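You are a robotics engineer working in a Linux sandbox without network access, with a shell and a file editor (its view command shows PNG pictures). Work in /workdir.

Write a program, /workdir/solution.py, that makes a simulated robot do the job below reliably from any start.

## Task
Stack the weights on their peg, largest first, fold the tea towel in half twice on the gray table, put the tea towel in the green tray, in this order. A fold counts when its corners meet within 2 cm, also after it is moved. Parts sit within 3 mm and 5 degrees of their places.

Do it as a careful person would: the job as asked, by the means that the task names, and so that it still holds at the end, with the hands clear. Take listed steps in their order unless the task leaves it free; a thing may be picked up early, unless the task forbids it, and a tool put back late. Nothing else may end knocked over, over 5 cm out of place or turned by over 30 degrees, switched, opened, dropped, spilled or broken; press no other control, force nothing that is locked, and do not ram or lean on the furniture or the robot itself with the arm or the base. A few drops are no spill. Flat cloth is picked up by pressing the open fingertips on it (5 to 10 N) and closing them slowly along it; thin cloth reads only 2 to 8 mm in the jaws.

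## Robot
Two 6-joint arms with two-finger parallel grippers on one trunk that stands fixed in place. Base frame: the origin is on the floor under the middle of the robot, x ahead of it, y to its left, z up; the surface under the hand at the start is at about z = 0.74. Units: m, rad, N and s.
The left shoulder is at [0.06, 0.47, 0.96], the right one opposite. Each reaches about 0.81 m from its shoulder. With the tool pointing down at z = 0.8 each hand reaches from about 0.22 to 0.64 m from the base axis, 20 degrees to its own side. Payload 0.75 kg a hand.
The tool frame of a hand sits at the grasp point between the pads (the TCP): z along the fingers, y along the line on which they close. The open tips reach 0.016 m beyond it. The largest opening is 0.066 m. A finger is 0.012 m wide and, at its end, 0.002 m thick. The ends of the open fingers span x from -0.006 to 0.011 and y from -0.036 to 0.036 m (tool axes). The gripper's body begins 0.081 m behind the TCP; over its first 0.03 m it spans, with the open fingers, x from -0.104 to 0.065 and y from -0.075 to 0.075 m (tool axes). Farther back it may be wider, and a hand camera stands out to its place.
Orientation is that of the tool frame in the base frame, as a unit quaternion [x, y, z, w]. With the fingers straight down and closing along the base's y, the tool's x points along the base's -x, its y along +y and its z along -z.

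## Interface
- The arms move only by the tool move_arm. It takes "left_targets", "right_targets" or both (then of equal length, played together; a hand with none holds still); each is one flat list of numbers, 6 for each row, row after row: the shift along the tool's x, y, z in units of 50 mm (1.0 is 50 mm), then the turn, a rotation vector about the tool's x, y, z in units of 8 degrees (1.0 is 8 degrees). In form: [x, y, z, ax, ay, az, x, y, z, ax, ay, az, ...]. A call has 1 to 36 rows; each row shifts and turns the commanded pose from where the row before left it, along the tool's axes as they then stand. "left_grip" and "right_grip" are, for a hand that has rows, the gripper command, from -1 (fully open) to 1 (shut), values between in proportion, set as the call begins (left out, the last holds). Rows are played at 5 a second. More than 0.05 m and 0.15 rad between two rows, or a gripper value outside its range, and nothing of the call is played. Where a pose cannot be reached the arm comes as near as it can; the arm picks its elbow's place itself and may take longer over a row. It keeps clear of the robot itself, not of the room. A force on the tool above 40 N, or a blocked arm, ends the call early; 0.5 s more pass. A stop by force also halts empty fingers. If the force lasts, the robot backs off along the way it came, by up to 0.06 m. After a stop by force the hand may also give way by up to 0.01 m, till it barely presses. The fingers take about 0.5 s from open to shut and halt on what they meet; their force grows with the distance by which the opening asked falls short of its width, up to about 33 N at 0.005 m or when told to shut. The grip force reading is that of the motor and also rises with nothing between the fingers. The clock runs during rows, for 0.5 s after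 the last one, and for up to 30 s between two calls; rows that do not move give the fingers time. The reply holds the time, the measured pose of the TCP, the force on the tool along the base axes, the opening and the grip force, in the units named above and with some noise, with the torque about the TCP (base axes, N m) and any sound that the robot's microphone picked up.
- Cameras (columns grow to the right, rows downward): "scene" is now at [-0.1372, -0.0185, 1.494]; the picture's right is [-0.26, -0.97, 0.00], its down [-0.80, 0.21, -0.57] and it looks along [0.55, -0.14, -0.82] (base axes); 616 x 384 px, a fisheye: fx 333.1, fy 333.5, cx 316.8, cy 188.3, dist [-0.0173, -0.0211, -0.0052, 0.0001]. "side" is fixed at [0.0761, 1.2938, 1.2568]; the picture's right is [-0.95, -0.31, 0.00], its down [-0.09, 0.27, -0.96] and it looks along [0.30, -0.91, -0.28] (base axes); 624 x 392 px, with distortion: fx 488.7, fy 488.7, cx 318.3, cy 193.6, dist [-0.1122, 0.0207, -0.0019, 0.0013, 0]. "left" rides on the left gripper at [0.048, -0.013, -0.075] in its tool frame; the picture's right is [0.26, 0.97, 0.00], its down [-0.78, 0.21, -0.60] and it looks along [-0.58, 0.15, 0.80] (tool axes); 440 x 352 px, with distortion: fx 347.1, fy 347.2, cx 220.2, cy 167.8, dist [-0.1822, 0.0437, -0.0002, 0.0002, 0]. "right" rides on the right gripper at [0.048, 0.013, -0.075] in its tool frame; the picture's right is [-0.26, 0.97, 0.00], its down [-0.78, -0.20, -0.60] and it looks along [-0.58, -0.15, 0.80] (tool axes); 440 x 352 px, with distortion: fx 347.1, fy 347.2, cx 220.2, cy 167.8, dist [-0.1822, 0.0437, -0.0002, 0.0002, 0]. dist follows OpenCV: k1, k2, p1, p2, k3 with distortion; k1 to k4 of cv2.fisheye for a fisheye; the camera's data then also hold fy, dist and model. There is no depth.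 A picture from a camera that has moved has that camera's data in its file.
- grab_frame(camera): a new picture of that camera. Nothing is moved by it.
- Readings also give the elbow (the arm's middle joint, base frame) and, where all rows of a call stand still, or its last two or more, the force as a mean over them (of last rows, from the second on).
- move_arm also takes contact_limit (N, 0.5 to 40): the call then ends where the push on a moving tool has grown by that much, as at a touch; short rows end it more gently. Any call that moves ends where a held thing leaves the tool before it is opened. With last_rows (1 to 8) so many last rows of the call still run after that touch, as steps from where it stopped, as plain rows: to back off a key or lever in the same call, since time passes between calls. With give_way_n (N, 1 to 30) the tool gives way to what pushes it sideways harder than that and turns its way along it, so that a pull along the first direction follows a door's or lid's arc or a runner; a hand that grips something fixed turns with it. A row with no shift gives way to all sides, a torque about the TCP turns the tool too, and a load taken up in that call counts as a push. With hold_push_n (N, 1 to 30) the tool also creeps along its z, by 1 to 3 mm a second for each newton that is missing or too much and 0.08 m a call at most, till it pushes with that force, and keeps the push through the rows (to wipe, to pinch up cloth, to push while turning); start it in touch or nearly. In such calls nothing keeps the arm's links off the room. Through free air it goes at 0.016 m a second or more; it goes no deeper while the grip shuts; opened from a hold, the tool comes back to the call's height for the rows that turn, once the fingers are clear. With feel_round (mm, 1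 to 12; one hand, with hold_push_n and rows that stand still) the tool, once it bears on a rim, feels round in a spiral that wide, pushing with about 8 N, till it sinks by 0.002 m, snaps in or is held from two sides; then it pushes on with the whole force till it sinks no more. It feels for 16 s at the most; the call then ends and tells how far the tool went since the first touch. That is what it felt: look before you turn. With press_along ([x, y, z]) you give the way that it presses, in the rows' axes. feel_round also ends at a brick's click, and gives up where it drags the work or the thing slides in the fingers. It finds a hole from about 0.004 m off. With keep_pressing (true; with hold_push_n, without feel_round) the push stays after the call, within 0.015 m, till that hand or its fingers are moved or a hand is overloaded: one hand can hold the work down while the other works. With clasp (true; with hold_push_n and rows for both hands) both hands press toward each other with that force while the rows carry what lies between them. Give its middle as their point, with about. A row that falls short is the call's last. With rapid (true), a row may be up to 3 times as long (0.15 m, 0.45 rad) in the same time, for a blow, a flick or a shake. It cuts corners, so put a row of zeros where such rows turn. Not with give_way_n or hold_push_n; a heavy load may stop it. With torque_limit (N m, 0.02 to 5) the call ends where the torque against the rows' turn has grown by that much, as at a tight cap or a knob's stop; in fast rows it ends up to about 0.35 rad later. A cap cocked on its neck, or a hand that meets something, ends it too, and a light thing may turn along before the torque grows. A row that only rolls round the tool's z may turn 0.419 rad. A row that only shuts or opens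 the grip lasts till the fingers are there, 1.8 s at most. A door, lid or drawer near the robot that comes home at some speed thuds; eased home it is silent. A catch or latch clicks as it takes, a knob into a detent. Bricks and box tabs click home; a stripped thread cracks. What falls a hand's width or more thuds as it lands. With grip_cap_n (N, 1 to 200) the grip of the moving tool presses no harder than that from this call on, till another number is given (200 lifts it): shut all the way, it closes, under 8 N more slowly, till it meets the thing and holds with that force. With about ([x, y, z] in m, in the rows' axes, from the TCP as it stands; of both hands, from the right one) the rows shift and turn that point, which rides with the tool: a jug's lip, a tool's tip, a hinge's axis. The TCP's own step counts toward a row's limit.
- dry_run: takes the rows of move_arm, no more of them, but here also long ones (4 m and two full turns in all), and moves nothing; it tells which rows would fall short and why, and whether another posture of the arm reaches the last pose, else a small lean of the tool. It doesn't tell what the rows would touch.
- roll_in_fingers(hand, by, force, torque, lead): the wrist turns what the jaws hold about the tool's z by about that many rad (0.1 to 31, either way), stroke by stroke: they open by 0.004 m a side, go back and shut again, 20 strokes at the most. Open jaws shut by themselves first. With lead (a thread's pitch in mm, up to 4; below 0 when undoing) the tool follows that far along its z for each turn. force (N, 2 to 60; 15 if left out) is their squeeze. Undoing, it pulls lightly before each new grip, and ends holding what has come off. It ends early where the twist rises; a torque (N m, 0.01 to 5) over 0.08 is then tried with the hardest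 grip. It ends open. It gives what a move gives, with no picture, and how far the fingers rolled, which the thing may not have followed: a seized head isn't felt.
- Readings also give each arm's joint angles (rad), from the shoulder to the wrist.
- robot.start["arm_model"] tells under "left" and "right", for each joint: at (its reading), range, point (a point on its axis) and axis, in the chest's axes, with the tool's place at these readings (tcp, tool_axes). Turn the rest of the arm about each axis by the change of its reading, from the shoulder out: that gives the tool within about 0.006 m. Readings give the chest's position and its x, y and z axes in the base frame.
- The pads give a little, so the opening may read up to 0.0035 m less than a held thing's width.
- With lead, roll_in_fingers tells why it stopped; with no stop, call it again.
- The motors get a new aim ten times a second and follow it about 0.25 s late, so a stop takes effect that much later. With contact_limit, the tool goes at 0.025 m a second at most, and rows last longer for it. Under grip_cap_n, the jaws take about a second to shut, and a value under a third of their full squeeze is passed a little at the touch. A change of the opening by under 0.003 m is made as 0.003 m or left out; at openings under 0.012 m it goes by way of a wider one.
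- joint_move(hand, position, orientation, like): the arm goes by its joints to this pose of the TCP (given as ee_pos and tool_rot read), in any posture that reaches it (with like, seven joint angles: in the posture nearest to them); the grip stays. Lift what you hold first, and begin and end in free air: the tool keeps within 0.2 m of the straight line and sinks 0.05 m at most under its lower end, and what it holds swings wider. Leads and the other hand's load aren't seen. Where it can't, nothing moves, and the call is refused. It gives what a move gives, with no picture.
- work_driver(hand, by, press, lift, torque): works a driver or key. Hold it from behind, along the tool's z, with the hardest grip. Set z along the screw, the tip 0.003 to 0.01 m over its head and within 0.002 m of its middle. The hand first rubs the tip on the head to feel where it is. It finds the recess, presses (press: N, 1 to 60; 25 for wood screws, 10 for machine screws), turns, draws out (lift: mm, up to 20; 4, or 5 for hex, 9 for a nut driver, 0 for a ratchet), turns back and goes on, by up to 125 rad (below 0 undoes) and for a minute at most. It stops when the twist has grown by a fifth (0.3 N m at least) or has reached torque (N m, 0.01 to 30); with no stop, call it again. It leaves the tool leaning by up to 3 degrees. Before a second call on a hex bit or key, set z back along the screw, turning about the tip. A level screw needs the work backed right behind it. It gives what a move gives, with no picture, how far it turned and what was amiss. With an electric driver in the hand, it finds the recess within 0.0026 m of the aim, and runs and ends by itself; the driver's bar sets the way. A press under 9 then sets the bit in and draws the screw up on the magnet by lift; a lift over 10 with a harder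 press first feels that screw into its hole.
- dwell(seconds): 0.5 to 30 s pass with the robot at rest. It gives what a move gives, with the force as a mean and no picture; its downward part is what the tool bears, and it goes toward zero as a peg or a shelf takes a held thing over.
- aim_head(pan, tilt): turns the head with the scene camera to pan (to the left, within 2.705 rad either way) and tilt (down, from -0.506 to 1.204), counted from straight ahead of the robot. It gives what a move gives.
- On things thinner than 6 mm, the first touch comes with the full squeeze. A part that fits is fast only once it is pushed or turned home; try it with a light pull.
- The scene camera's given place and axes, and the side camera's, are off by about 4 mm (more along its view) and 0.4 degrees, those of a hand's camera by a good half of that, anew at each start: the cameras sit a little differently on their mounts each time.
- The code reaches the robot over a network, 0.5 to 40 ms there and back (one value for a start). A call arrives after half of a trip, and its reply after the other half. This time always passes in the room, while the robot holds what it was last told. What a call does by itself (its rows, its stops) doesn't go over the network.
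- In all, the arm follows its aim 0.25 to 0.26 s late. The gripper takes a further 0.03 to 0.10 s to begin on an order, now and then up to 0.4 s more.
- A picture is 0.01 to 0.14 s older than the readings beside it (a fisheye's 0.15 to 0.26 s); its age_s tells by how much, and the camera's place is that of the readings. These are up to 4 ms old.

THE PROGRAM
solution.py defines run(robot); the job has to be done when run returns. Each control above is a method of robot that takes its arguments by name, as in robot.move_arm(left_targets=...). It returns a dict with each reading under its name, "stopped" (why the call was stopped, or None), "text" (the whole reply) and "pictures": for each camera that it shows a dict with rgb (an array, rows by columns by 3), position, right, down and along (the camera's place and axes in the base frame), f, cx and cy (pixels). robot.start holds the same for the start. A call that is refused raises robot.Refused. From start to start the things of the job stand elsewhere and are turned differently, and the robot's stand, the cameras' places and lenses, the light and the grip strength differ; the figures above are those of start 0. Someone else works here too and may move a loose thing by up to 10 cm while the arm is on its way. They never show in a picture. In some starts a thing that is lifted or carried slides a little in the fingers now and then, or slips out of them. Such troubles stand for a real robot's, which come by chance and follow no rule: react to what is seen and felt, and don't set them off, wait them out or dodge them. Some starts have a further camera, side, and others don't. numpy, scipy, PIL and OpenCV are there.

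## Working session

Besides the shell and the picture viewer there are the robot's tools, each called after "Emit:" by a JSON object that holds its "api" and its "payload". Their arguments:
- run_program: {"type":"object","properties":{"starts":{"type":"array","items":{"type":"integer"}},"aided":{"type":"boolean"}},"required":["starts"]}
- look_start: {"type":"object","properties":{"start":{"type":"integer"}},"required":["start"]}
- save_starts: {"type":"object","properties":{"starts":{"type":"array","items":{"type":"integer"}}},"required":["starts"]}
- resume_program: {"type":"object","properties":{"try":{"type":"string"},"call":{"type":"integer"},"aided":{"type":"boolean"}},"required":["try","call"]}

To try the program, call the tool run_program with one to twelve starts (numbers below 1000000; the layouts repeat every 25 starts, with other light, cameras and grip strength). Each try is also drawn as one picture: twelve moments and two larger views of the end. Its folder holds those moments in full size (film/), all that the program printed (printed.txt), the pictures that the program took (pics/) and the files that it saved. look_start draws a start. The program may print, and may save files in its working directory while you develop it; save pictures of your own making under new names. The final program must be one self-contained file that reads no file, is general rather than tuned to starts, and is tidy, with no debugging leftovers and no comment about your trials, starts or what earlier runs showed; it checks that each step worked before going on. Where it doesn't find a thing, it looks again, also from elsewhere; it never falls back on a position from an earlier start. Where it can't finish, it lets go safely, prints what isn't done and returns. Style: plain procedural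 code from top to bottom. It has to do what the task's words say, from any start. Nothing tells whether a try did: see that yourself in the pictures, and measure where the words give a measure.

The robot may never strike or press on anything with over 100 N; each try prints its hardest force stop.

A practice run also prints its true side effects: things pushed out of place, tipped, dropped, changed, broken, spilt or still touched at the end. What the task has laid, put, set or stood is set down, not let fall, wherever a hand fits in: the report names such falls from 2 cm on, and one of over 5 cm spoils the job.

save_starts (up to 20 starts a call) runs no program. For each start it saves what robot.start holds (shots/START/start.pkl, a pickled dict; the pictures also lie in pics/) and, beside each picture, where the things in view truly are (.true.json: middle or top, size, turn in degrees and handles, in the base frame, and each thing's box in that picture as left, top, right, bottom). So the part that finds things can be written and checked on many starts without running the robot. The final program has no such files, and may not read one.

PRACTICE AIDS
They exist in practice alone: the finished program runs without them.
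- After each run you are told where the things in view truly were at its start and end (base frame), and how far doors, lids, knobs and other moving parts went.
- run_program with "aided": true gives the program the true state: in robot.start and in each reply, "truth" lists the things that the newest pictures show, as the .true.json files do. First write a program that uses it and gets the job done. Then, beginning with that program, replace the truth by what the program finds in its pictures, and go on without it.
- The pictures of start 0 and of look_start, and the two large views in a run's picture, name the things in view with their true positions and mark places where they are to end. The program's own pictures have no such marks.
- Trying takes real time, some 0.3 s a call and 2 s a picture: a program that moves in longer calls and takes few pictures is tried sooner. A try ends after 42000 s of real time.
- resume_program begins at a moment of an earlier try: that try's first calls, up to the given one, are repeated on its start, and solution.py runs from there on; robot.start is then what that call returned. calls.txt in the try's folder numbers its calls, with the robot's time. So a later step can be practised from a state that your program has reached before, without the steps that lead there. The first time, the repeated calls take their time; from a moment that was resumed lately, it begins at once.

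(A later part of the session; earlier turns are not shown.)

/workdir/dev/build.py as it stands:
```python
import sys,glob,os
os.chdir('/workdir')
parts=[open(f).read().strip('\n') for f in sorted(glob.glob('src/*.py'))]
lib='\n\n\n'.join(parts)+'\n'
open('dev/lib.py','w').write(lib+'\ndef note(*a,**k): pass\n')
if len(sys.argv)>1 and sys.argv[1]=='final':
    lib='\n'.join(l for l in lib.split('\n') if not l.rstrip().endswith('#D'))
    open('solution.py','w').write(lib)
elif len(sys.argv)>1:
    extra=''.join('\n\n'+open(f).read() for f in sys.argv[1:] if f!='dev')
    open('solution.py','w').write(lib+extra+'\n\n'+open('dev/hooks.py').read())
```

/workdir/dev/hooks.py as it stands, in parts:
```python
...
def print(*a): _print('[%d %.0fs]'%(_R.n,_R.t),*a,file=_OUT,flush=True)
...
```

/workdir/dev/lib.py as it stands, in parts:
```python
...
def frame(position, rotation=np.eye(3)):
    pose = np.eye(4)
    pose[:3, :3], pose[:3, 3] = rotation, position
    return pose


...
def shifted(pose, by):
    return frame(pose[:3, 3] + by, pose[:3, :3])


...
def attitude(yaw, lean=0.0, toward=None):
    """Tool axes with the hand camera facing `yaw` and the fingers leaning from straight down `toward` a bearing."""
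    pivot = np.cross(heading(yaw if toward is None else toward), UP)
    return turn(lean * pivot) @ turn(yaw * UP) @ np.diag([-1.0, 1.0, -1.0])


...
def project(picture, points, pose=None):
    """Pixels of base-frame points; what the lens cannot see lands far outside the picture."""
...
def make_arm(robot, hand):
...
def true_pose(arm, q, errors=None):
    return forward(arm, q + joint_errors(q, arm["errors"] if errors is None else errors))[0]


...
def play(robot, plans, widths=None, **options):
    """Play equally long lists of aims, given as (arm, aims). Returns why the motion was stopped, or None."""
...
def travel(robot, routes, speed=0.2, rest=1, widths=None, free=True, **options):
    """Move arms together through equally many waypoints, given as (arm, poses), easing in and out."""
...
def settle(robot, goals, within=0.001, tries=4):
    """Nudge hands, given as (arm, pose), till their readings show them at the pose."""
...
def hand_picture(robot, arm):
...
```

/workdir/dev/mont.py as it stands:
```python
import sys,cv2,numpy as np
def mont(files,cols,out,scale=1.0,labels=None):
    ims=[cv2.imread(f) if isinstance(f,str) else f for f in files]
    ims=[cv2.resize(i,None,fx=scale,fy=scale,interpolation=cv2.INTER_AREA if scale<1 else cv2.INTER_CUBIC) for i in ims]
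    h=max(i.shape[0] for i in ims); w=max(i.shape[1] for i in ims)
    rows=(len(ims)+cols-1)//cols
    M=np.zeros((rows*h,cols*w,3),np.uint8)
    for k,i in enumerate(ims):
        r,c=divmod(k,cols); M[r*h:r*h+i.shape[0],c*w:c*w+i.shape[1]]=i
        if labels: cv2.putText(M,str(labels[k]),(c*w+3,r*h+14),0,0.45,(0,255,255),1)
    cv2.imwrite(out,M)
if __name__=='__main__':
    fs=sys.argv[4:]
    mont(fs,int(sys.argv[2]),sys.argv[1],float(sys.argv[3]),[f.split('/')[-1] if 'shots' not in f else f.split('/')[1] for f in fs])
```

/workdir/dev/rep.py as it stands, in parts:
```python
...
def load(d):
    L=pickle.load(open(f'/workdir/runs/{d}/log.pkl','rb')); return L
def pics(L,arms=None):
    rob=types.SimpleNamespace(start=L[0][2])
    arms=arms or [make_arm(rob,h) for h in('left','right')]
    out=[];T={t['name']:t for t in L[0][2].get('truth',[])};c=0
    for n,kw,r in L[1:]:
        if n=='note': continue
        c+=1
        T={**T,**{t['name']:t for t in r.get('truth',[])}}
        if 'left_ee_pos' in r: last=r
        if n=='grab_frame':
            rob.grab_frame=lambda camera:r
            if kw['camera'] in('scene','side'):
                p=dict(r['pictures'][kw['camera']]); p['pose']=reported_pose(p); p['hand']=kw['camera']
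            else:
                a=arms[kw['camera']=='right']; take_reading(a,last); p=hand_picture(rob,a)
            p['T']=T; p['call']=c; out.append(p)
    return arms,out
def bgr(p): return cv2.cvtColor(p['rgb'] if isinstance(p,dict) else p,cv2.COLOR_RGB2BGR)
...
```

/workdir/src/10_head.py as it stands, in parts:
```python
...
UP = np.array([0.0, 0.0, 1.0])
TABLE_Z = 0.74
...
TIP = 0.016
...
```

View /workdir/start0/pics/000_scene.png

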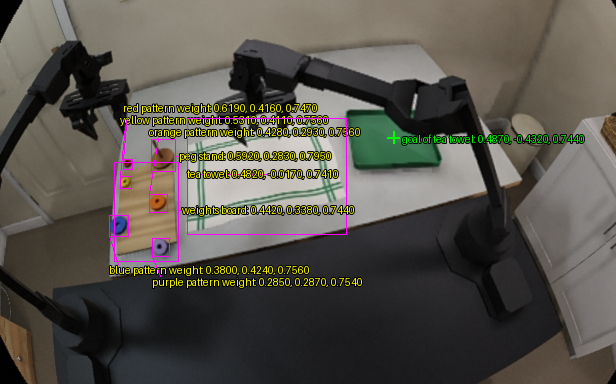

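View /workdir/start0/pics/000_side.png

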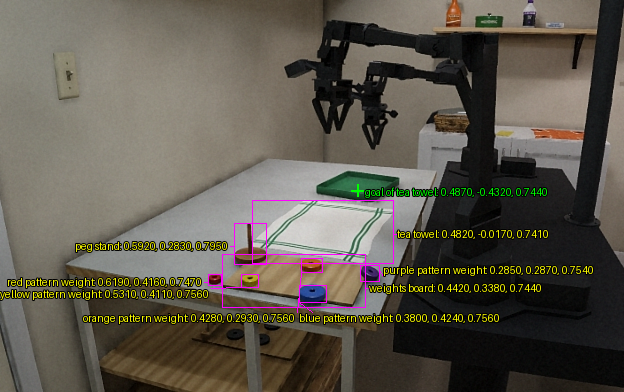

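```bash
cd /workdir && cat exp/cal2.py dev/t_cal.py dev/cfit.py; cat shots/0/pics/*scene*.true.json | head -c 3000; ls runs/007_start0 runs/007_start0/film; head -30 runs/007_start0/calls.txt
```

```text
def run(robot):
    arms=[make_arm(robot,h) for h in('left','right')]
    park(robot,arms)
    robot.aim_head(pan=0.0,tilt=0.88); robot.dwell(seconds=0.5)
    towel=find_flat_towel(scene_picture(robot)); print(towel)
    calibration_tour(robot,arms,towel)
    park(robot,arms[1:]); a=arms[0]
    for k,t in robot.truth.copy().items():
        if 'pattern' in k or 'stand' in k:
            c=np.array(t['centre']); y=bearing(c-a['shoulder'])
            for back,h,dy in((.07,.145,.5),(.03,.135,-.3)):
                g=drawn_in(a,frame(np.r_[c[:2],TABLE_Z+h]-heading(y+dy)*back*(1.6 if 'stand' in k else 1),attitude(y+dy)))
                go(robot,a,g,rest=2); e0=(a['pose']-g)[:3,3]*1000; n=robot.n
                if dy<0: settle(robot,[(a,g)])
                print(e0.round(1),robot.n-n,((a['pose']-g)[:3,3]*1000).round(1),(a['trim']*1000).round(0))
                hand_picture(robot,a)
import sys,time; sys.path.insert(0,'dev')
from rep import *
ims=[];FT=[];ER={}
for s in (0,2,5,7,8,9,10,13,15,24):
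    L=load(f'007_start{s}'); arms,P=pics(L); P=P[:23]
    C=np.array(P[0]['T']['tea towel']['corners']); lo,hi=C.min(0)-.02,C.max(0)+.02
    t=time.time(); mis=fit_errors(arms,P,find_flat_towel(P[0])); print(s,round(time.time()-t),'misfit',mis[0].round(2),mis[1:].max().round(2),'scene',(gap(P[0]['pose'],reported_pose(P[0]))*1000).round(0),'tray',((find_tray(P[0])['middle']-P[0]['T']['linen tray']['top'])*1000).round(1)[:2],'towel',((find_flat_towel(P[0])['middle']-C.mean(0))*1000).round(1)[:2])
    E=np.concatenate([a['errors'] for a in arms]); ER[s]=(E,P[0]['pose'])
    for a in arms:
        e=a['errors']
        G=np.array([gap(p['pose'],expected_pose(p,arms,E)) for p in P if p['hand']==a['hand']])
        D=np.array([(true_pose(a,p['q'])-forward(a,p['q'])[0])[:3,3] for p in P if p['hand']==a['hand']])
        print('  ',np.degrees(e[:6]).round(1),(e[6:9]*1e3).round(1),np.degrees(e[9:]).round(2),'rms %.2f %.2f'%(G[:,:3].std()*1e3,np.degrees(G[:,3:].std())),(D.mean(0)*1e3).round(1)); FT.append(e[6:9])
print(np.mean(FT,0),np.std(FT,0),np.mean(FT[::2],0))
pickle.dump(ER,open('dev/cal007.pkl','wb'))
from geo import *
from scipy.optimize import least_squares
def lab(p):
    L=cv2.cvtColor(cv2.GaussianBlur(p['rgb'].astype(np.float32)/255,(0,0),0.7),cv2.COLOR_RGB2Lab)
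    dark=((L[...,0]<22)&(np.hypot(L[...,1],L[...,2])<7)).astype(np.uint8)
    dark=cv2.morphologyEx(dark,cv2.MORPH_OPEN,np.ones((3,3)))
    n,l,st,_=cv2.connectedComponentsWithStats(dark)
    m=np.isin(l,[i for i in range(1,n) if st[i,4]>3000])
    return L*np.float32([0.7,1,1]),cv2.dilate(m.astype(np.uint8),np.ones((9,9)))>0
def arcs(c,n,eye,r,z,a0,a1,k):
    u=eye-c; u=u-n*(u@n); u/=np.linalg.norm(u); v=np.cross(n,u)
    t=np.radians(np.linspace(a0,a1,k))[:,None]
    return c+n*z+r*(np.cos(t)*u+np.sin(t)*v), -np.sin(t)*u+np.cos(t)*v
def sides(c,n,eye,r,z0,z1,k):
    u=eye-c; u=u-n*(u@n); d=np.linalg.norm(u); u/=d; v=np.cross(n,u)
    co=min(r/d,.99); si=np.sqrt(1-co*co); z=np.linspace(z0,z1,k)[:,None]
    P=np.vstack([c+n*z+r*(co*u+s*si*v) for s in(-1,1)])
    return P,np.tile(n,(2*k,1))
def search(L,mask,px,nr,W):
    s=np.arange(-W-1,W+1.01,0.5)
    g=(px[:,None]+nr[:,None]*s[None,:,None]).astype(np.float32)
    tg=(nr[:,::-1]*[1,-1]).astype(np.float32)[:,None]
    pr=sum(cv2.remap(L,(g+tg*k)[...,0],(g+tg*k)[...,1],cv2.INTER_LINEAR,borderMode=cv2.BORDER_REPLICATE) for k in(-1,0,1))/3
    d=np.linalg.norm(pr[:,2:]-pr[:,:-2],axis=2); s=s[1:-1]
    pk=(d[:,1:-1]>=d[:,2:])&(d[:,1:-1]>d[:,:-2])
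    sc=np.where(pk,np.sqrt(d[:,1:-1])*np.exp(-0.5*(s[1:-1]/W)**2),0)
    i=sc.argmax(1)+1; k=np.arange(len(px))
    a,b,c=d[k,i-1],d[k,i],d[k,i+1]
    off=s[i]+0.25*(a-c)/np.minimum(a-2*b+c,-1e-6)
    q=px+nr*off[:,None]
    h,w=mask.shape
    ok=(sc.max(1)>0)&(b>1.0)&(q[:,0]>2)&(q[:,0]<w-3)&(q[:,1]>2)&(q[:,1]<h-3)
    ok[ok]&=~mask[q[ok,1].astype(int),q[ok,0].astype(int)]
    return q,ok
{"time_s": 0.0, "things": [{"name": "peg stand", "centre": [0.592, 0.283, 0.795], "size": [0.08, 0.08, 0.092], "yaw": -162.0, "tilt": 0, "foot_top_z": [0.749, 0.841], "box": [151, 139, 175, 171]}, {"name": "blue pattern weight", "centre": [0.38, 0.424, 0.756], "size": [0.058, 0.055, 0.014], "yaw": 70.0, "tilt": 0, "foot_top_z": [0.749, 0.763], "box": [109, 215, 128, 236]}, {"name": "orange pattern weight", "centre": [0.428, 0.293, 0.756], "size": [0.051, 0.048, 0.014], "yaw": 91.0, "tilt": 0, "foot_top_z": [0.749, 0.763], "box": [149, 194, 167, 212]}, {"name": "purple pattern weight", "centre": [0.285, 0.287, 0.754], "size": [0.044, 0.042, 0.014], "yaw": -162.0, "tilt": 20, "foot_top_z": [0.738, 0.769], "box": [152, 238, 169, 256]}, {"name": "yellow pattern weight", "centre": [0.531, 0.411, 0.756], "size": [0.037, 0.035, 0.014], "yaw": -64.0, "tilt": 0, "foot_top_z": [0.749, 0.763], "box": [120, 176, 131, 188]}, {"name": "red pattern weight", "centre": [0.619, 0.416, 0.747], "size": [0.03, 0.029, 0.014], "yaw": -62.0, "tilt": 0, "foot_top_z": [0.74, 0.754], "box": [123, 159, 132, 169]}, {"name": "tea towel", "centre": [0.482, -0.017, 0.741], "corners": [[0.321, 0.213, 0.741], [0.322, -0.23, 0.741], [0.637, -0.24, 0.742], [0.637, 0.203, 0.741]], "top_z": 0.743, "own_corners": [[0.321, 0.213, 0.741], [0.322, -0.23, 0.741], [0.637, -0.24, 0.742], [0.637, 0.203, 0.741]], "lies_open": 1.0, "box":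 [187, 118, 346, 234]}, {"name": "gray table", "top": [0.632, -0.18, 0.74], "size": [1.26, 0.78], "yaw": 90.0}, {"name": "linen tray", "top": [0.487, -0.432, 0.744], "size": [0.264, 0.224], "yaw": -101.0}, {"name": "weights board", "centre": [0.442, 0.338, 0.744], "size": [0.19, 0.3, 0.009], "yaw": 91.0, "tilt": 0, "foot_top_z": [0.74, 0.749], "box": [114, 162, 178, 261]}]}runs/007_start0:
calls.txt
film
film.png
log.pkl
out.txt
pics
printed.txt
solution.py

runs/007_start0/film:
00_0s.png
01_5s.png
02_13s.png
03_19s.png
04_25s.png
05_38s.png
06_43s.png
07_55s.png
08_60s.png
09_67s.png
10_80s.png
11_80s.png
1 4.2 s move_arm
2 5.4 s aim_head
3 6.5 s dwell
4 6.5 s grab_frame
5 10.4 s move_arm
6 10.4 s grab_frame
7 10.5 s grab_frame
8 13.4 s move_arm
9 13.4 s grab_frame
10 13.5 s grab_frame
11 16.4 s move_arm
12 16.5 s grab_frame
13 16.5 s grab_frame
14 19.4 s move_arm
15 19.5 s grab_frame
16 19.5 s grab_frame
17 22.9 s move_arm
18 22.9 s grab_frame
19 22.9 s grab_frame
20 25.1 s move_arm
21 25.1 s grab_frame
22 25.1 s grab_frame
23 28.3 s move_arm
24 28.4 s grab_frame
25 28.4 s grab_frame
26 31.4 s move_arm
27 31.4 s grab_frame
28 31.4 s grab_frame
29 35.0 s move_arm
30 35.0 s grab_frame
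```

```bash
cd /workdir && python3 - <<'E'
import sys,pickle; sys.path.insert(0,'dev')
from rep import *
ER=pickle.load(open('dev/cal007.pkl','rb'))
out={}
for s,(E,P) in ER.items():
    st=load(f'007_start{s}')[0][2]
    out[s]=dict(key=[round(float(v),3) for v in list(st['left_ee_pos'])+list(st['right_ee_pos'])],E=[round(float(v),6) for v in E],P=np.round(P,6).tolist())
    print(s,'side' in st['pictures'],out[s]['key'],[t['own_corners'] for t in st['truth'] if t['name']=='tea towel'])
open('exp/known.py','w').write('_KNOWN='+repr(out)+'''
def known_start(robot,arms):
    key=np.r_[robot.start['left_ee_pos'],robot.start['right_ee_pos']]
    s=min(_KNOWN,key=lambda s:np.abs(key-_KNOWN[s]['key']).sum())
    for k,a in enumerate(arms):
        a['errors']=np.array(_KNOWN[s]['E'][14*k:14*k+14]); a['pose']=true_pose(a,a['q'])
    return s,np.array(_KNOWN[s]['P'])
''')
E
```

```text
0 True [0.38, 0.279, 1.092, 0.352, -0.037, 1.0] [[[0.321, 0.213, 0.741], [0.322, -0.23, 0.741], [0.637, -0.24, 0.742], [0.637, 0.203, 0.741]]]
2 True [0.445, 0.374, 1.038, 0.35, -0.052, 1.027] [[[0.396, 0.211, 0.741], [0.397, -0.232, 0.741], [0.712, -0.242, 0.742], [0.712, 0.201, 0.741]]]
5 True [0.301, 0.744, 1.073, 0.28, -0.076, 1.071] [[[0.359, 0.177, 0.741], [0.361, -0.267, 0.741], [0.677, -0.276, 0.742], [0.675, 0.167, 0.741]]]
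7 True [0.349, 0.318, 1.106, 0.29, 0.003, 1.034] [[[0.309, 0.327, 0.741], [0.311, -0.116, 0.741], [0.627, -0.126, 0.742], [0.625, 0.318, 0.741]]]
8 True [0.352, 0.226, 1.051, 0.345, -0.079, 1.019] [[[0.309, 0.277, 0.741], [0.311, -0.167, 0.741], [0.627, -0.176, 0.742], [0.625, 0.267, 0.741]]]
9 True [0.397, 0.355, 1.012, 0.352, -0.031, 0.965] [[[0.314, 0.214, 0.741], [0.323, -0.229, 0.741], [0.638, -0.233, 0.742], [0.63, 0.209, 0.741]]]
10 True [0.284, 0.755, 0.989, 0.348, -0.066, 1.001] [[[0.309, 0.227, 0.741], [0.311, -0.217, 0.741], [0.627, -0.226, 0.742], [0.625, 0.217, 0.741]]]
13 True [0.33, 0.13, 1.002, 0.319, -0.154, 1.061] [[[0.259, 0.127, 0.741], [0.262, -0.316, 0.741], [0.577, -0.326, 0.742], [0.575, 0.118, 0.741]]]
15 True [0.438, 0.372, 1.068, 0.353, -0.031, 1.022] [[[0.259, 0.227, 0.741], [0.261, -0.217, 0.741], [0.577, -0.226, 0.742], [0.575, 0.217, 0.741]]]
24 True [0.307, 0.177, 1.114, 0.327, -0.134, 1.002] [[[0.305, 0.11, 0.741], [0.306, -0.333, 0.741], [0.622, -0.343, 0.742], [0.62, 0.1, 0.741]]]
```

```bash
cd /workdir && cat > exp/cloth1.py <<'E'
def corners(robot): return np.array(robot.truth['tea towel']['own_corners'])
def state(tag,robot,arms):
    print(tag,*[f"{a['hand'][0]} {((a['pose'][:3,3]-[0,0,TABLE_Z+TIP])*1000).round(1)} w{a['width']*1000:.1f} F{a['force']} |" for a in arms])
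def shots(robot,arms):
    for a in arms: hand_picture(robot,a)
    robot.grab_frame(camera='side')
def run(robot):
    arms=[make_arm(robot,h) for h in('left','right')]
    s,SP=known_start(robot,arms)
    C0=corners(robot)
    # (inset x, inset y, closing bearing for the left hand, opening)
    V={0:[(.025,.045,90,.066),(.025,.035,90,.04)],
       10:[(.025,.03,0,.066),(.012,.03,0,.04)],
       9:[(.02,.02,-45,.066),(.035,.035,45,.05)],
       5:[(.04,.025,0,.066),(.025,.025,0,.03)]}[s]
    goals=[];W=[]
    for a,c,sd,(ix,iy,b,w) in zip(arms,C0[:2],(1,-1),V):
        yaw=sd*np.radians((b-90+90)%180-90 if b!=0 else -90)
        goals.append(frame([c[0]+ix,c[1]-sd*iy,TABLE_Z+TIP],attitude(yaw))); W.append(w)
    travel(robot,[(a,[shifted(g,UP*.1)]) for a,g in zip(arms,goals)],widths=W)
    travel(robot,[(a,[shifted(g,UP*.008)]) for a,g in zip(arms,goals)],speed=.1)
    settle(robot,[(a,shifted(g,UP*.008)) for a,g in zip(arms,goals)],within=.002)
    state('hover',robot,arms); shots(robot,arms)
    play(robot,[(a,[a['aim']]*12) for a in arms],hold_push_n=6); state('pressed',robot,arms); print(robot.last['text'])
    shots(robot,arms)
    play(robot,[(a,[a['aim']]*10) for a in arms],[0,0],hold_push_n=6,grip_cap_n=40); state('shut',robot,arms); print(robot.last['text'])
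    shots(robot,arms); print((corners(robot)-C0)*1000)
    travel(robot,[(a,[shifted(g,UP*.06+[.02,0,0])]) for a,g in zip(arms,goals)],speed=.08); state('lifted',robot,arms)
    shots(robot,arms); print((corners(robot)-C0)*1000)
    travel(robot,[(a,[shifted(g,UP*.004)]) for a,g in zip(arms,goals)],speed=.08); state('down',robot,arms)
    play(robot,[(a,[a['aim']]*5) for a in arms],W)
    travel(robot,[(a,[shifted(g,UP*.06)]) for a,g in zip(arms,goals)],speed=.08)
    shots(robot,arms); print((corners(robot)-C0)*1000)
E
python3 dev/build.py exp/known.py exp/cloth1.py
```

```text
(no output)
```

Emit:
{"api": "run_program", "payload": {"starts": [0,10,9,5], "aided": true}}

```text
start 0: the program ran to its end; ended at 23 s after 24 calls; force stops 0; side effects: none; picture: runs/008_start0/film.png
truly, at the start (base frame, m): peg stand middle [0.592, 0.283, 0.795], turned -162.0 degrees; blue pattern weight middle [0.38, 0.424, 0.756], turned 70.0 degrees; orange pattern weight middle [0.428, 0.293, 0.756], turned 91.0 degrees; purple pattern weight middle [0.285, 0.287, 0.754], turned -162.0 degrees; yellow pattern weight middle [0.531, 0.411, 0.756], turned -64.0 degrees; red pattern weight middle [0.619, 0.416, 0.747], turned -62.0 degrees; tea towel middle [0.482, -0.017, 0.741], its own corners [[0.321, 0.213, 0.741], [0.322, -0.23, 0.741], [0.637, -0.24, 0.742], [0.637, 0.203, 0.741]], 100% lying open; gray table top [0.632, -0.18, 0.74], turned 90.0 degrees; linen tray top [0.487, -0.432, 0.744], turned -101.0 degrees; weights board middle [0.442, 0.338, 0.744], turned 91.0 degrees
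truly, at the end (base frame, m): peg stand middle [0.592, 0.283, 0.795], turned -162.0 degrees; blue pattern weight middle [0.38, 0.424, 0.756], turned 70.0 degrees; orange pattern weight middle [0.428, 0.293, 0.756], turned 91.0 degrees; purple pattern weight middle [0.285, 0.287, 0.754], turned -162.0 degrees; yellow pattern weight middle [0.531, 0.411, 0.756], turned -64.0 degrees; red pattern weight middle [0.619, 0.416, 0.747], turned -62.0 degrees; tea towel middle [0.476, -0.001, 0.741], its own corners [[0.319, 0.206, 0.741], [0.309, -0.196, 0.741], [0.619, -0.229, 0.742], [0.632, 0.213, 0.741]], 98% lying open; gray table top [0.632, -0.18, 0.74], turned 90.0 degrees; linen tray top [0.487, -0.432, 0.744], turned -101.0 degrees; weights board middle [0.442, 0.338, 0.744], turned 91.0 degrees; green tray middle [0.487, -0.432, 0.755], turned -101.0 degrees

start 10: the program ran to its end; ended at 25 s after 24 calls; force stops 0; side effects: none; picture: runs/008_start10/film.png
truly, at the start (base frame, m): peg stand middle [0.617, 0.24, 0.792], turned -57.0 degrees; blue pattern weight middle [0.453, 0.34, 0.756], turned 21.0 degrees; orange pattern weight middle [0.442, 0.24, 0.754], turned 91.0 degrees; purple pattern weight middle [0.294, 0.302, 0.754], turned 67.0 degrees; yellow pattern weight middle [0.615, 0.379, 0.752], turned -8.0 degrees; red pattern weight middle [0.538, 0.448, 0.753], turned -175.0 degrees; tea towel middle [0.471, -0.003, 0.741], its own corners [[0.309, 0.227, 0.741], [0.311, -0.217, 0.741], [0.627, -0.226, 0.742], [0.625, 0.217, 0.741]], 100% lying open; gray table top [0.632, -0.18, 0.74], turned 90.0 degrees; linen tray top [0.613, -0.431, 0.744], turned -102.0 degrees
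truly, at the end (base frame, m): peg stand middle [0.616, 0.239, 0.792], turned -57.0 degrees; blue pattern weight middle [0.453, 0.34, 0.756], turned 21.0 degrees; orange pattern weight middle [0.442, 0.24, 0.754], turned 91.0 degrees; purple pattern weight middle [0.294, 0.302, 0.754], turned 67.0 degrees; yellow pattern weight middle [0.615, 0.379, 0.752], turned -8.0 degrees; red pattern weight middle [0.538, 0.448, 0.753], turned -175.0 degrees; tea towel middle [0.455, -0.009, 0.741], its own corners [[0.307, 0.219, 0.743], [0.304, -0.214, 0.743], [0.606, -0.231, 0.742], [0.596, 0.21, 0.741]], 98% lying open; gray table top [0.632, -0.18, 0.74], turned 90.0 degrees; linen tray top [0.613, -0.431, 0.744], turned -102.0 degrees; weights board middle [0.451, 0.343, 0.744], turned 92.0 degrees; green tray middle [0.613, -0.431, 0.755], turned -102.0 degrees

start 9: the program ran to its end; ended at 20 s after 25 calls; force stops 0; side effects: none; picture: runs/008_start9/film.png
truly, at the start (base frame, m): peg stand middle [0.317, 0.406, 0.795], turned -172.0 degrees; blue pattern weight middle [0.456, 0.31, 0.756], turned -177.0 degrees; orange pattern weight middle [0.614, 0.393, 0.753], turned 12.0 degrees; purple pattern weight middle [0.338, 0.278, 0.756], turned -174.0 degrees; yellow pattern weight middle [0.613, 0.316, 0.753], turned -90.0 degrees; red pattern weight middle [0.427, 0.252, 0.756], turned -97.0 degrees; tea towel middle [0.479, -0.013, 0.741], its own corners [[0.314, 0.214, 0.741], [0.323, -0.229, 0.741], [0.638, -0.233, 0.742], [0.63, 0.209, 0.741]], 100% lying open; gray table top [0.632, -0.18, 0.74], turned 90.0 degrees; linen tray top [0.591, -0.407, 0.744], turned -66.0 degrees; weights board middle [0.452, 0.345, 0.744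], turned 90.0 degrees
truly, at the end (base frame, m): peg stand middle [0.317, 0.406, 0.795], turned -172.0 degrees; blue pattern weight middle [0.456, 0.31, 0.756], turned -177.0 degrees; orange pattern weight middle [0.614, 0.393, 0.753], turned 12.0 degrees; purple pattern weight middle [0.338, 0.278, 0.756], turned -174.0 degrees; yellow pattern weight middle [0.613, 0.316, 0.753], turned -90.0 degrees; red pattern weight middle [0.427, 0.252, 0.756], turned -97.0 degrees; tea towel middle [0.474, -0.024, 0.741], its own corners [[0.322, 0.191, 0.741], [0.32, -0.231, 0.746], [0.62, -0.246, 0.742], [0.625, 0.196, 0.741]], 99% lying open; gray table top [0.632, -0.18, 0.74], turned 90.0 degrees; linen tray top [0.591, -0.407, 0.744], turned -66.0 degrees; weights board middle [0.452, 0.345, 0.744], turned 90.0 degrees; green tray middle [0.591, -0.407, 0.755], turned -66.0 degrees

start 5: the program ran to its end; ended at 26 s after 25 calls; force stops 0; side effects: none; picture: runs/008_start5/film.png
truly, at the start (base frame, m): peg stand middle [0.636, 0.272, 0.795], turned -80.0 degrees; blue pattern weight middle [0.335, 0.278, 0.753], turned -98.0 degrees; orange pattern weight middle [0.522, 0.19, 0.754], turned 65.0 degrees; purple pattern weight middle [0.47, 0.297, 0.756], turned 167.0 degrees; yellow pattern weight middle [0.568, 0.359, 0.756], turned -22.0 degrees; red pattern weight middle [0.376, 0.19, 0.752], turned -35.0 degrees; tea towel middle [0.521, -0.053, 0.741], its own corners [[0.359, 0.177, 0.741], [0.361, -0.267, 0.741], [0.677, -0.276, 0.742], [0.675, 0.167, 0.741]], 100% lying open; gray table top [0.682, -0.23, 0.74], turned 90.0 degrees; linen tray top [0.599, -0.489, 0.744], turned -84.0 degrees
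truly, at the end (base frame, m): peg stand middle [0.636, 0.272, 0.795], turned -80.0 degrees; blue pattern weight middle [0.335, 0.278, 0.753], turned -98.0 degrees; orange pattern weight middle [0.522, 0.19, 0.754], turned 65.0 degrees; purple pattern weight middle [0.47, 0.297, 0.756], turned 167.0 degrees; yellow pattern weight middle [0.568, 0.359, 0.756], turned -22.0 degrees; red pattern weight middle [0.376, 0.19, 0.752], turned -35.0 degrees; tea towel middle [0.521, -0.055, 0.741], its own corners [[0.374, 0.172, 0.741], [0.36, -0.265, 0.741], [0.674, -0.278, 0.742], [0.673, 0.165, 0.741]], 100% lying open; gray table top [0.682, -0.23, 0.74], turned 90.0 degrees; linen tray top [0.599, -0.489, 0.744], turned -84.0 degrees; weights board middle [0.502, 0.295, 0.744], turned 90.0 degrees; green tray middle [0.599, -0.489, 0.755], turned -84.0 degrees
```

```bash
cd /workdir && cat runs/008_start0/out.txt; for s in 10 9 5; do echo == $s; grep -E "hover|pressed|shut|lifted|down|stopp" runs/008_start$s/out.txt; done; ls runs/008_start0/pics; cat dev/mont.py
```

```text
[3 5s] hover l [346.6 168.6   8.2] w65.9 F[ 0.  -1.   1.2] | r [ 345.8 -195.3    6.9] w40.0 F[-0.5 -0.5  1.6] |
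[7 8s] pressed l [346.6 168.3   2.7] w65.9 F[ 0.5 -2.2  5.3] | r [ 345.7 -194.8    3.1] w40.0 F[1.8 0.2 5.9] |
[7 8s] time_s: 8.3
left_ee_pos: [0.3452, 0.1735, 0.7595]
left_tool_rot: [-0.053, 0.998, -0.008, -0.023]
left_ft_force: [0.5, -2.2, 5.3]
left_mean force: [0.11, -0.36, 8.19]
left_ft_torque: [-0.15, -0.08, 0.02]
left_width: 0.0659
left_grasp_force: 0.1
left_joint angles: [0.782, 0.571, 0.0, 1.829, 0.066, 0.761, 0.84]
left_elbow: [0.21, 0.3198, 1.1801]
right_ee_pos: [0.3443, -0.1965, 0.7573]
right_tool_rot: [0.03, 0.999, 0.003, -0.012]
right_ft_force: [1.8, 0.2, 5.9]
right_mean force: [0.0, -0.78, 8.25]
right_ft_torque: [-0.01, -0.04, 0.03]
right_width: 0.04
right_grasp_force: 0.0
right_joint angles: [0.756, 0.538, 0.0, 1.908, 0.033, 0.71, 0.789]
right_elbow: [0.2091, -0.3301, 1.187]
left joints allow a turn about the tool's z of: [3.84, -2.094]
right joints allow a turn about the tool's z of: [2.269, -3.84]
chest position: [-0.0001, 0.0002, 0.9598]
chest axes: [[1.0, 0.0, 0.0001], [0.0, 1.0, 0.0], [-0.0001, 0.0, 1.0]]
head pan, tilt: [-0.258, 0.969]
[11 16s] shut l [346.7 167.9   2.6] w9.2 F[0.9 0.4 7.2] | r [ 345.8 -194.3    2.9] w1.9 F[-1.3 -0.2  7.3] |
[11 16s] time_s: 15.7
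left_ee_pos: [0.3454, 0.1731, 0.7594]
left_tool_rot: [-0.054, 0.998, -0.009, -0.021]
left_ft_force: [0.9, 0.4, 7.2]
left_mean force: [0.26, -0.15, 7.46]
left_ft_torque: [0.01, 0.04, -0.03]
left_width: 0.0092
left_grasp_force: 33.4
left_joint angles: [0.784, 0.571, 0.0, 1.829, 0.065, 0.759, 0.843]
left_elbow: [0.21, 0.3198, 1.1801]
right_ee_pos: [0.3444, -0.196, 0.7571]
right_tool_rot: [0.029, 0.999, 0.003, -0.013]
right_ft_force: [-1.3, -0.2, 7.3]
right_mean force: [-1.66, -1.82, 7.63]
right_ft_torque: [0.05, -0.06, 0.02]
right_width: 0.0019
right_grasp_force: 1.8
right_joint angles: [0.756, 0.539, 0.0, 1.906, 0.035, 0.712, 0.787]
right_elbow: [0.2091, -0.3289, 1.1872]
left joints allow a turn about the tool's z of: [3.84, -2.094]
right joints allow a turn about the tool's z of: [2.269, -3.84]
chest position: [-0.0002, 0.0002, 0.9598]
chest axes: [[1.0, 0.0, 0.0002], [0.0, 1.0, 0.0], [-0.0002, 0.0, 1.0]]
head pan, tilt: [-0.258, 0.969]
[14 16s] [[ -1. -31.   0.]
 [  1.  21.   0.]
 [ -9.  10.   0.]
 [ -9.  10.   0.]]
[15 18s] lifted l [362.8 171.   50.7] w8.9 F[-0.9  0.5 -2.6] | r [ 362.9 -196.6   49.4] w0.0 F[-0.7 -0.2 -2.6] |
[18 18s] [[ 11. -32.  41.]
 [-13.  33.   0.]
 [-15.  11.  -1.]
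 [ -7.  11.   0.]]
[19 19s] down l [345.7 169.2   2.9] w8.9 F[ 1.1 -1.2  2.5] | r [ 346.8 -195.8    3. ] w0.0 F[1.  0.2 6.8] |
[24 23s] [[ -2.  -7.   0.]
 [-13.  34.   0.]
 [-18.  11.   0.]
 [ -5.  10.   0.]]
[24 23s] real 106 s, cpu 1 s
== 10
[3 7s] hover l [333.7 198.1   6. ] w66.1 F[ 2.9 -2.3 -0.9] | r [ 321.7 -188.     8. ] w40.0 F[1.  0.3 1.4] |
[7 10s] pressed l [337.1 194.1   1.2] w66.1 F[-2.8  2.1 10.6] | r [ 322.1 -187.4    2.1] w40.0 F[ 1.3 -0.1  4.6] |
[11 17s] shut l [337.2 193.4   0.4] w2.2 F[-1.7  2.3  8. ] | r [ 321.2 -187.1    1.8] w2.9 F[-1.8 -1.5  7.2] |
[15 19s] lifted l [352.8 191.6  59.2] w2.2 F[-0.6  0.5 -2.8] | r [ 339.9 -189.5   53. ] w2.2 F[-0.3  0.4 -2.6] |
[19 21s] down l [333.9 194.1   7.1] w2.2 F[ 0.7 -1.   2.4] | r [ 321.5 -188.9    2.5] w2.2 F[1.4 1.4 3.9] |
== 9
[4 6s] hover l [334.5 194.    9.2] w66.0 F[ 1.7 -3.  -1.6] | r [ 357.6 -194.1    7.1] w50.0 F[-0.9  0.6  2. ] |
[8 9s] pressed l [338.7 189.6   0.2] w66.0 F[-3.2  2.1 10.4] | r [ 357.7 -194.7    5.6] w50.0 F[0.4 1.  5.6] |
[12 13s] shut l [340.3 189.2  -1.4] w0.0 F[-2.5  1.9  7.4] | r [ 357.9 -194.8    5.6] w0.0 F[-2.4 -1.9  7.3] |
[16 15s] lifted l [350.5 195.6  56.7] w0.0 F[-1.   0.5 -2.3] | r [ 376.3 -198.    49.7] w0.0 F[-0.8 -0.7 -2.2] |
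[20 17s] down l [333.6 195.1   1.8] w0.0 F[ 0.2 -0.3  2. ] | r [ 358.2 -195.2    5.4] w0.0 F[ 0.2 -1.8  9.8] |
== 5
[4 8s] hover l [399.2 152.    8.8] w66.0 F[ 0.9 -1.7 -3.2] | r [ 384.5 -241.     8.3] w30.0 F[-0.3 -1.1  0.7] |
[8 11s] pressed l [405.8 145.6   3.6] w66.0 F[-4.5  2.7 13.2] | r [ 385.4 -240.3    2.8] w30.0 F[1.  0.7 4.7] |
[12 19s] shut l [405.2 145.2   2. ] w0.0 F[-0.8 -0.7  7.2] | r [ 386.3 -239.8    2.7] w1.0 F[-1.4 -1.5  7.4] |
[16 20s]    [call 16 stopped: stopped in row 4 (right hand): the held thing left the tool; the commanded pose is now the measured one]
[16 20s] lifted l [415.4 147.8  45. ] w0.0 F[-0.7  0.5 -2.7] | r [ 398.6 -244.2   35.2] w0.3 F[-0.3 -1.  -3.7] |
[20 22s] down l [400.4 146.9  13.9] w0.0 F[-0.5 -0.4  2. ] | r [ 386.6 -243.     4. ] w0.3 F[ 1.  -0.2  1.1] |
000_left.json
000_left.png
000_right.json
000_right.png
000_scene.json
000_scene.png
000_side.json
000_side.png
005_left.json
005_left.png
006_right.json
006_right.png
007_side.json
007_side.png
009_left.json
009_left.png
010_right.json
010_right.png
011_side.json
011_side.png
014_left.json
014_left.png
015_right.json
015_right.png
016_side.json
016_side.png
018_left.json
018_left.png
019_right.json
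019_right.png
020_side.json
020_side.png
025_left.json
025_left.png
026_right.json
026_right.png
027_side.json
027_side.png
import sys,cv2,numpy as np
def mont(files,cols,out,scale=1.0,labels=None):
    ims=[cv2.imread(f) if isinstance(f,str) else f for f in files]
    ims=[cv2.resize(i,None,fx=scale,fy=scale,interpolation=cv2.INTER_AREA if scale<1 else cv2.INTER_CUBIC) for i in ims]
    h=max(i.shape[0] for i in ims); w=max(i.shape[1] for i in ims)
    rows=(len(ims)+cols-1)//cols
    M=np.zeros((rows*h,cols*w,3),np.uint8)
    for k,i in enumerate(ims):
        r,c=divmod(k,cols); M[r*h:r*h+i.shape[0],c*w:c*w+i.shape[1]]=i
        if labels: cv2.putText(M,str(labels[k]),(c*w+3,r*h+14),0,0.45,(0,255,255),1)
    cv2.imwrite(out,M)
if __name__=='__main__':
    fs=sys.argv[4:]
    mont(fs,int(sys.argv[2]),sys.argv[1],float(sys.argv[3]),[f.split('/')[-1] if 'shots' not in f else f.split('/')[1] for f in fs])
```

```bash
cd /workdir && for s in 0 10 9 5; do d=runs/008_start$s/pics; python3 dev/mont.py view/c1_$s.png 4 0.9 $(ls $d/*_left.png | tail -4) $(ls $d/*_right.png | tail -4); done
```

```text
(no output)
```

View /workdir/view/c1_0.png

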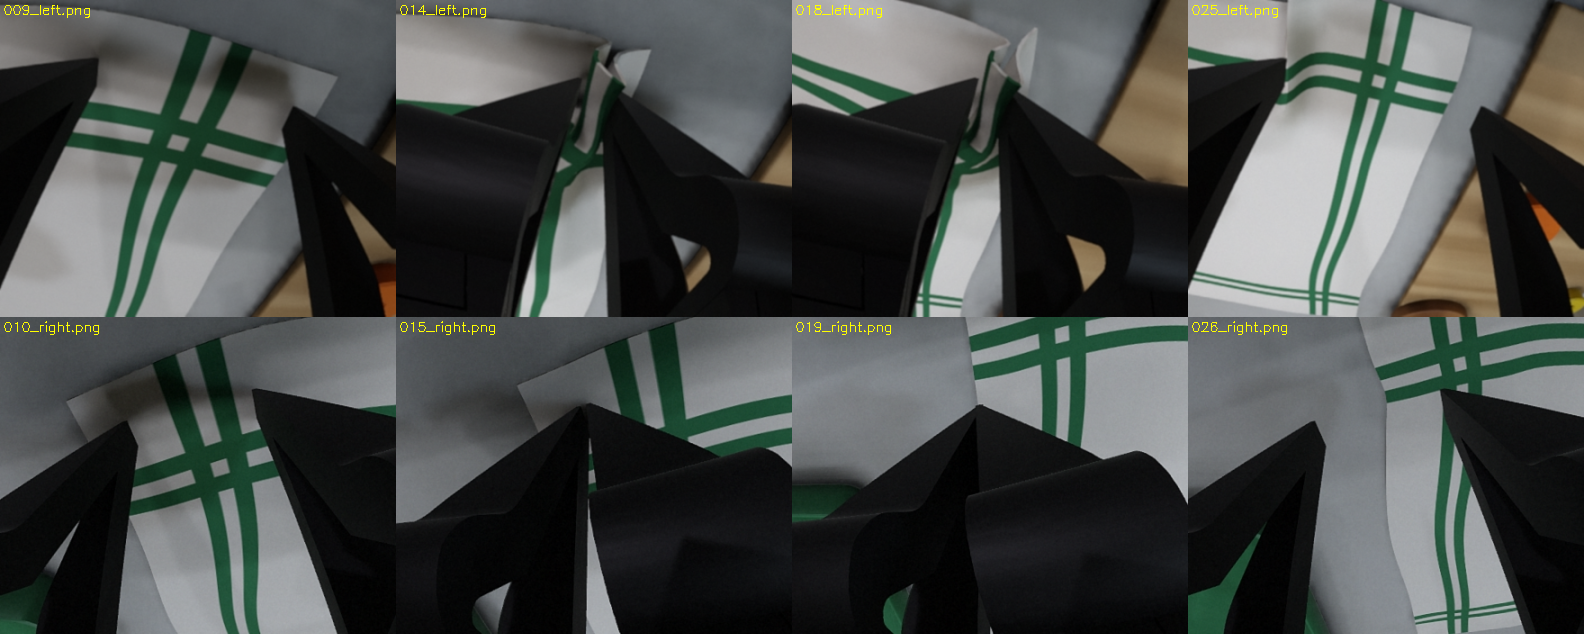

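View /workdir/view/c1_10.png

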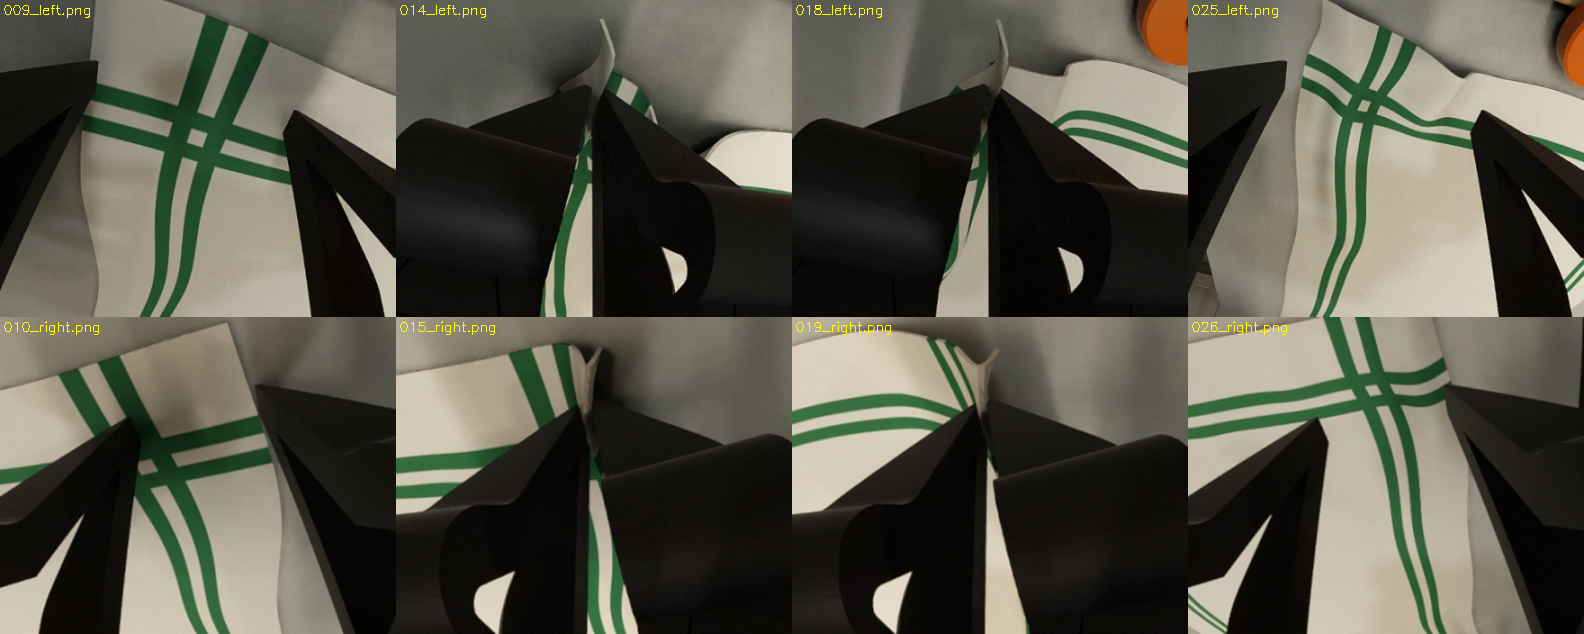

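View /workdir/view/c1_9.png

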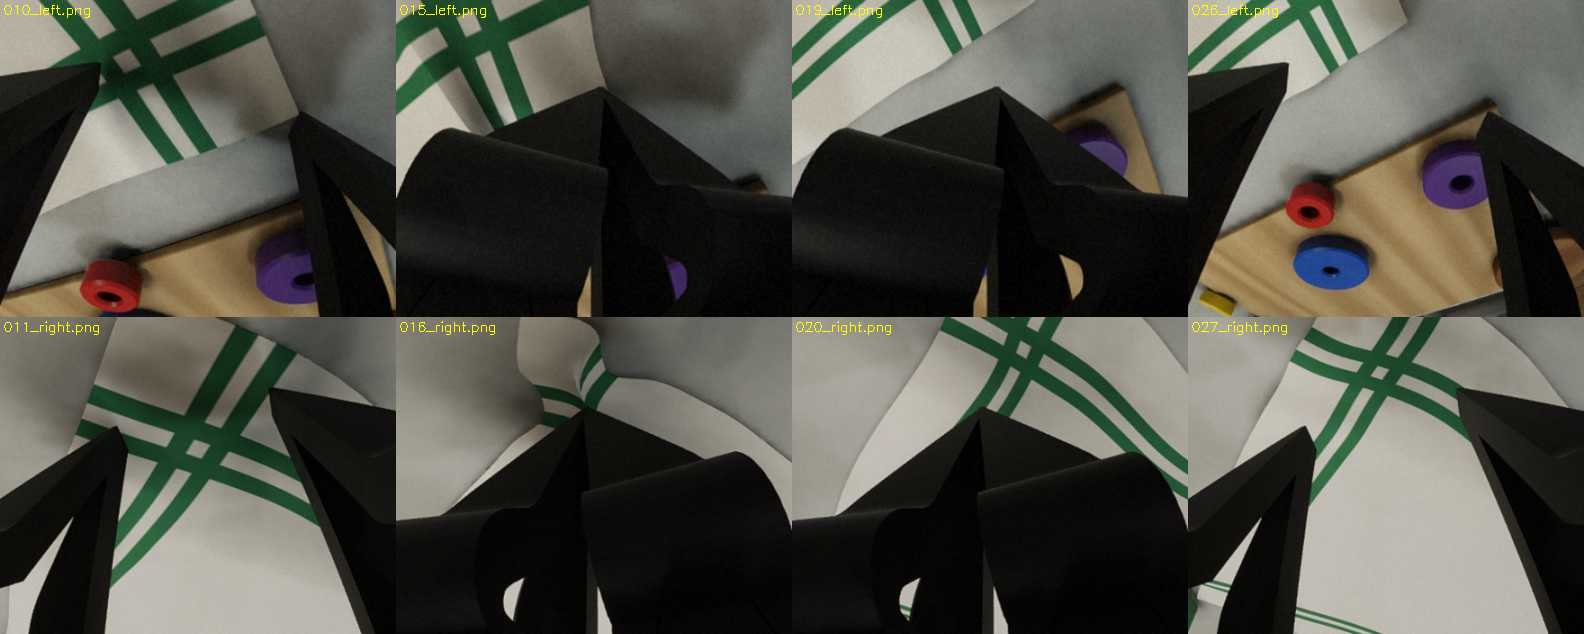

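View /workdir/view/c1_5.png

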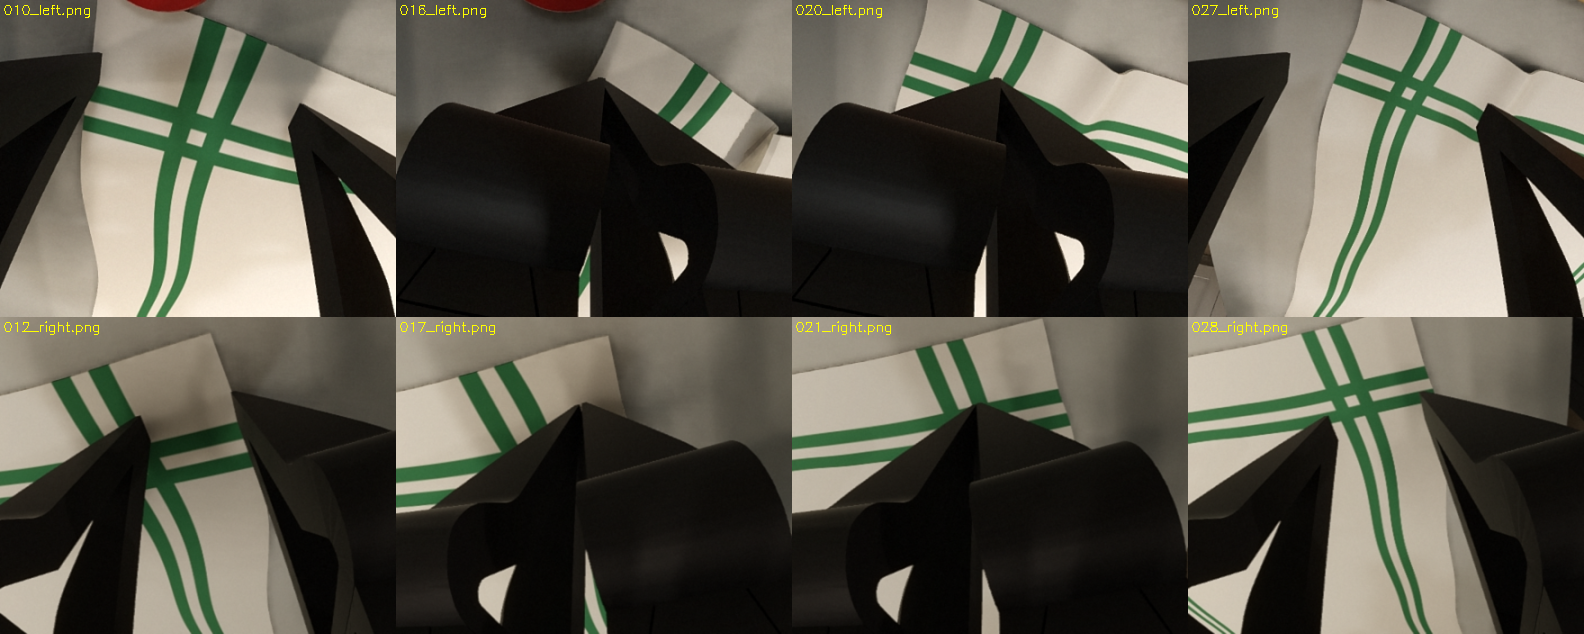

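```bash
cd /workdir && python3 - <<'E'
import sys,glob; sys.path.insert(0,'dev')
from rep import *
ims=[]
for s in (0,10,9,5):
    L=load(f'008_start{s}'); arms,P=pics(L); S=[p for p in P if p['hand']=='side']
    c=project(S[0],np.array(S[0]['T']['tea towel']['own_corners'][0])+[.05,-.1,.05]).astype(int)
    for p in S[1:]: ims.append(bgr(p)[max(0,c[1]-70):c[1]+60,c[0]-100:c[0]+80])
mont(ims,4,'view/c1_side.png',2.2)
E
```

```text
(no output)
```

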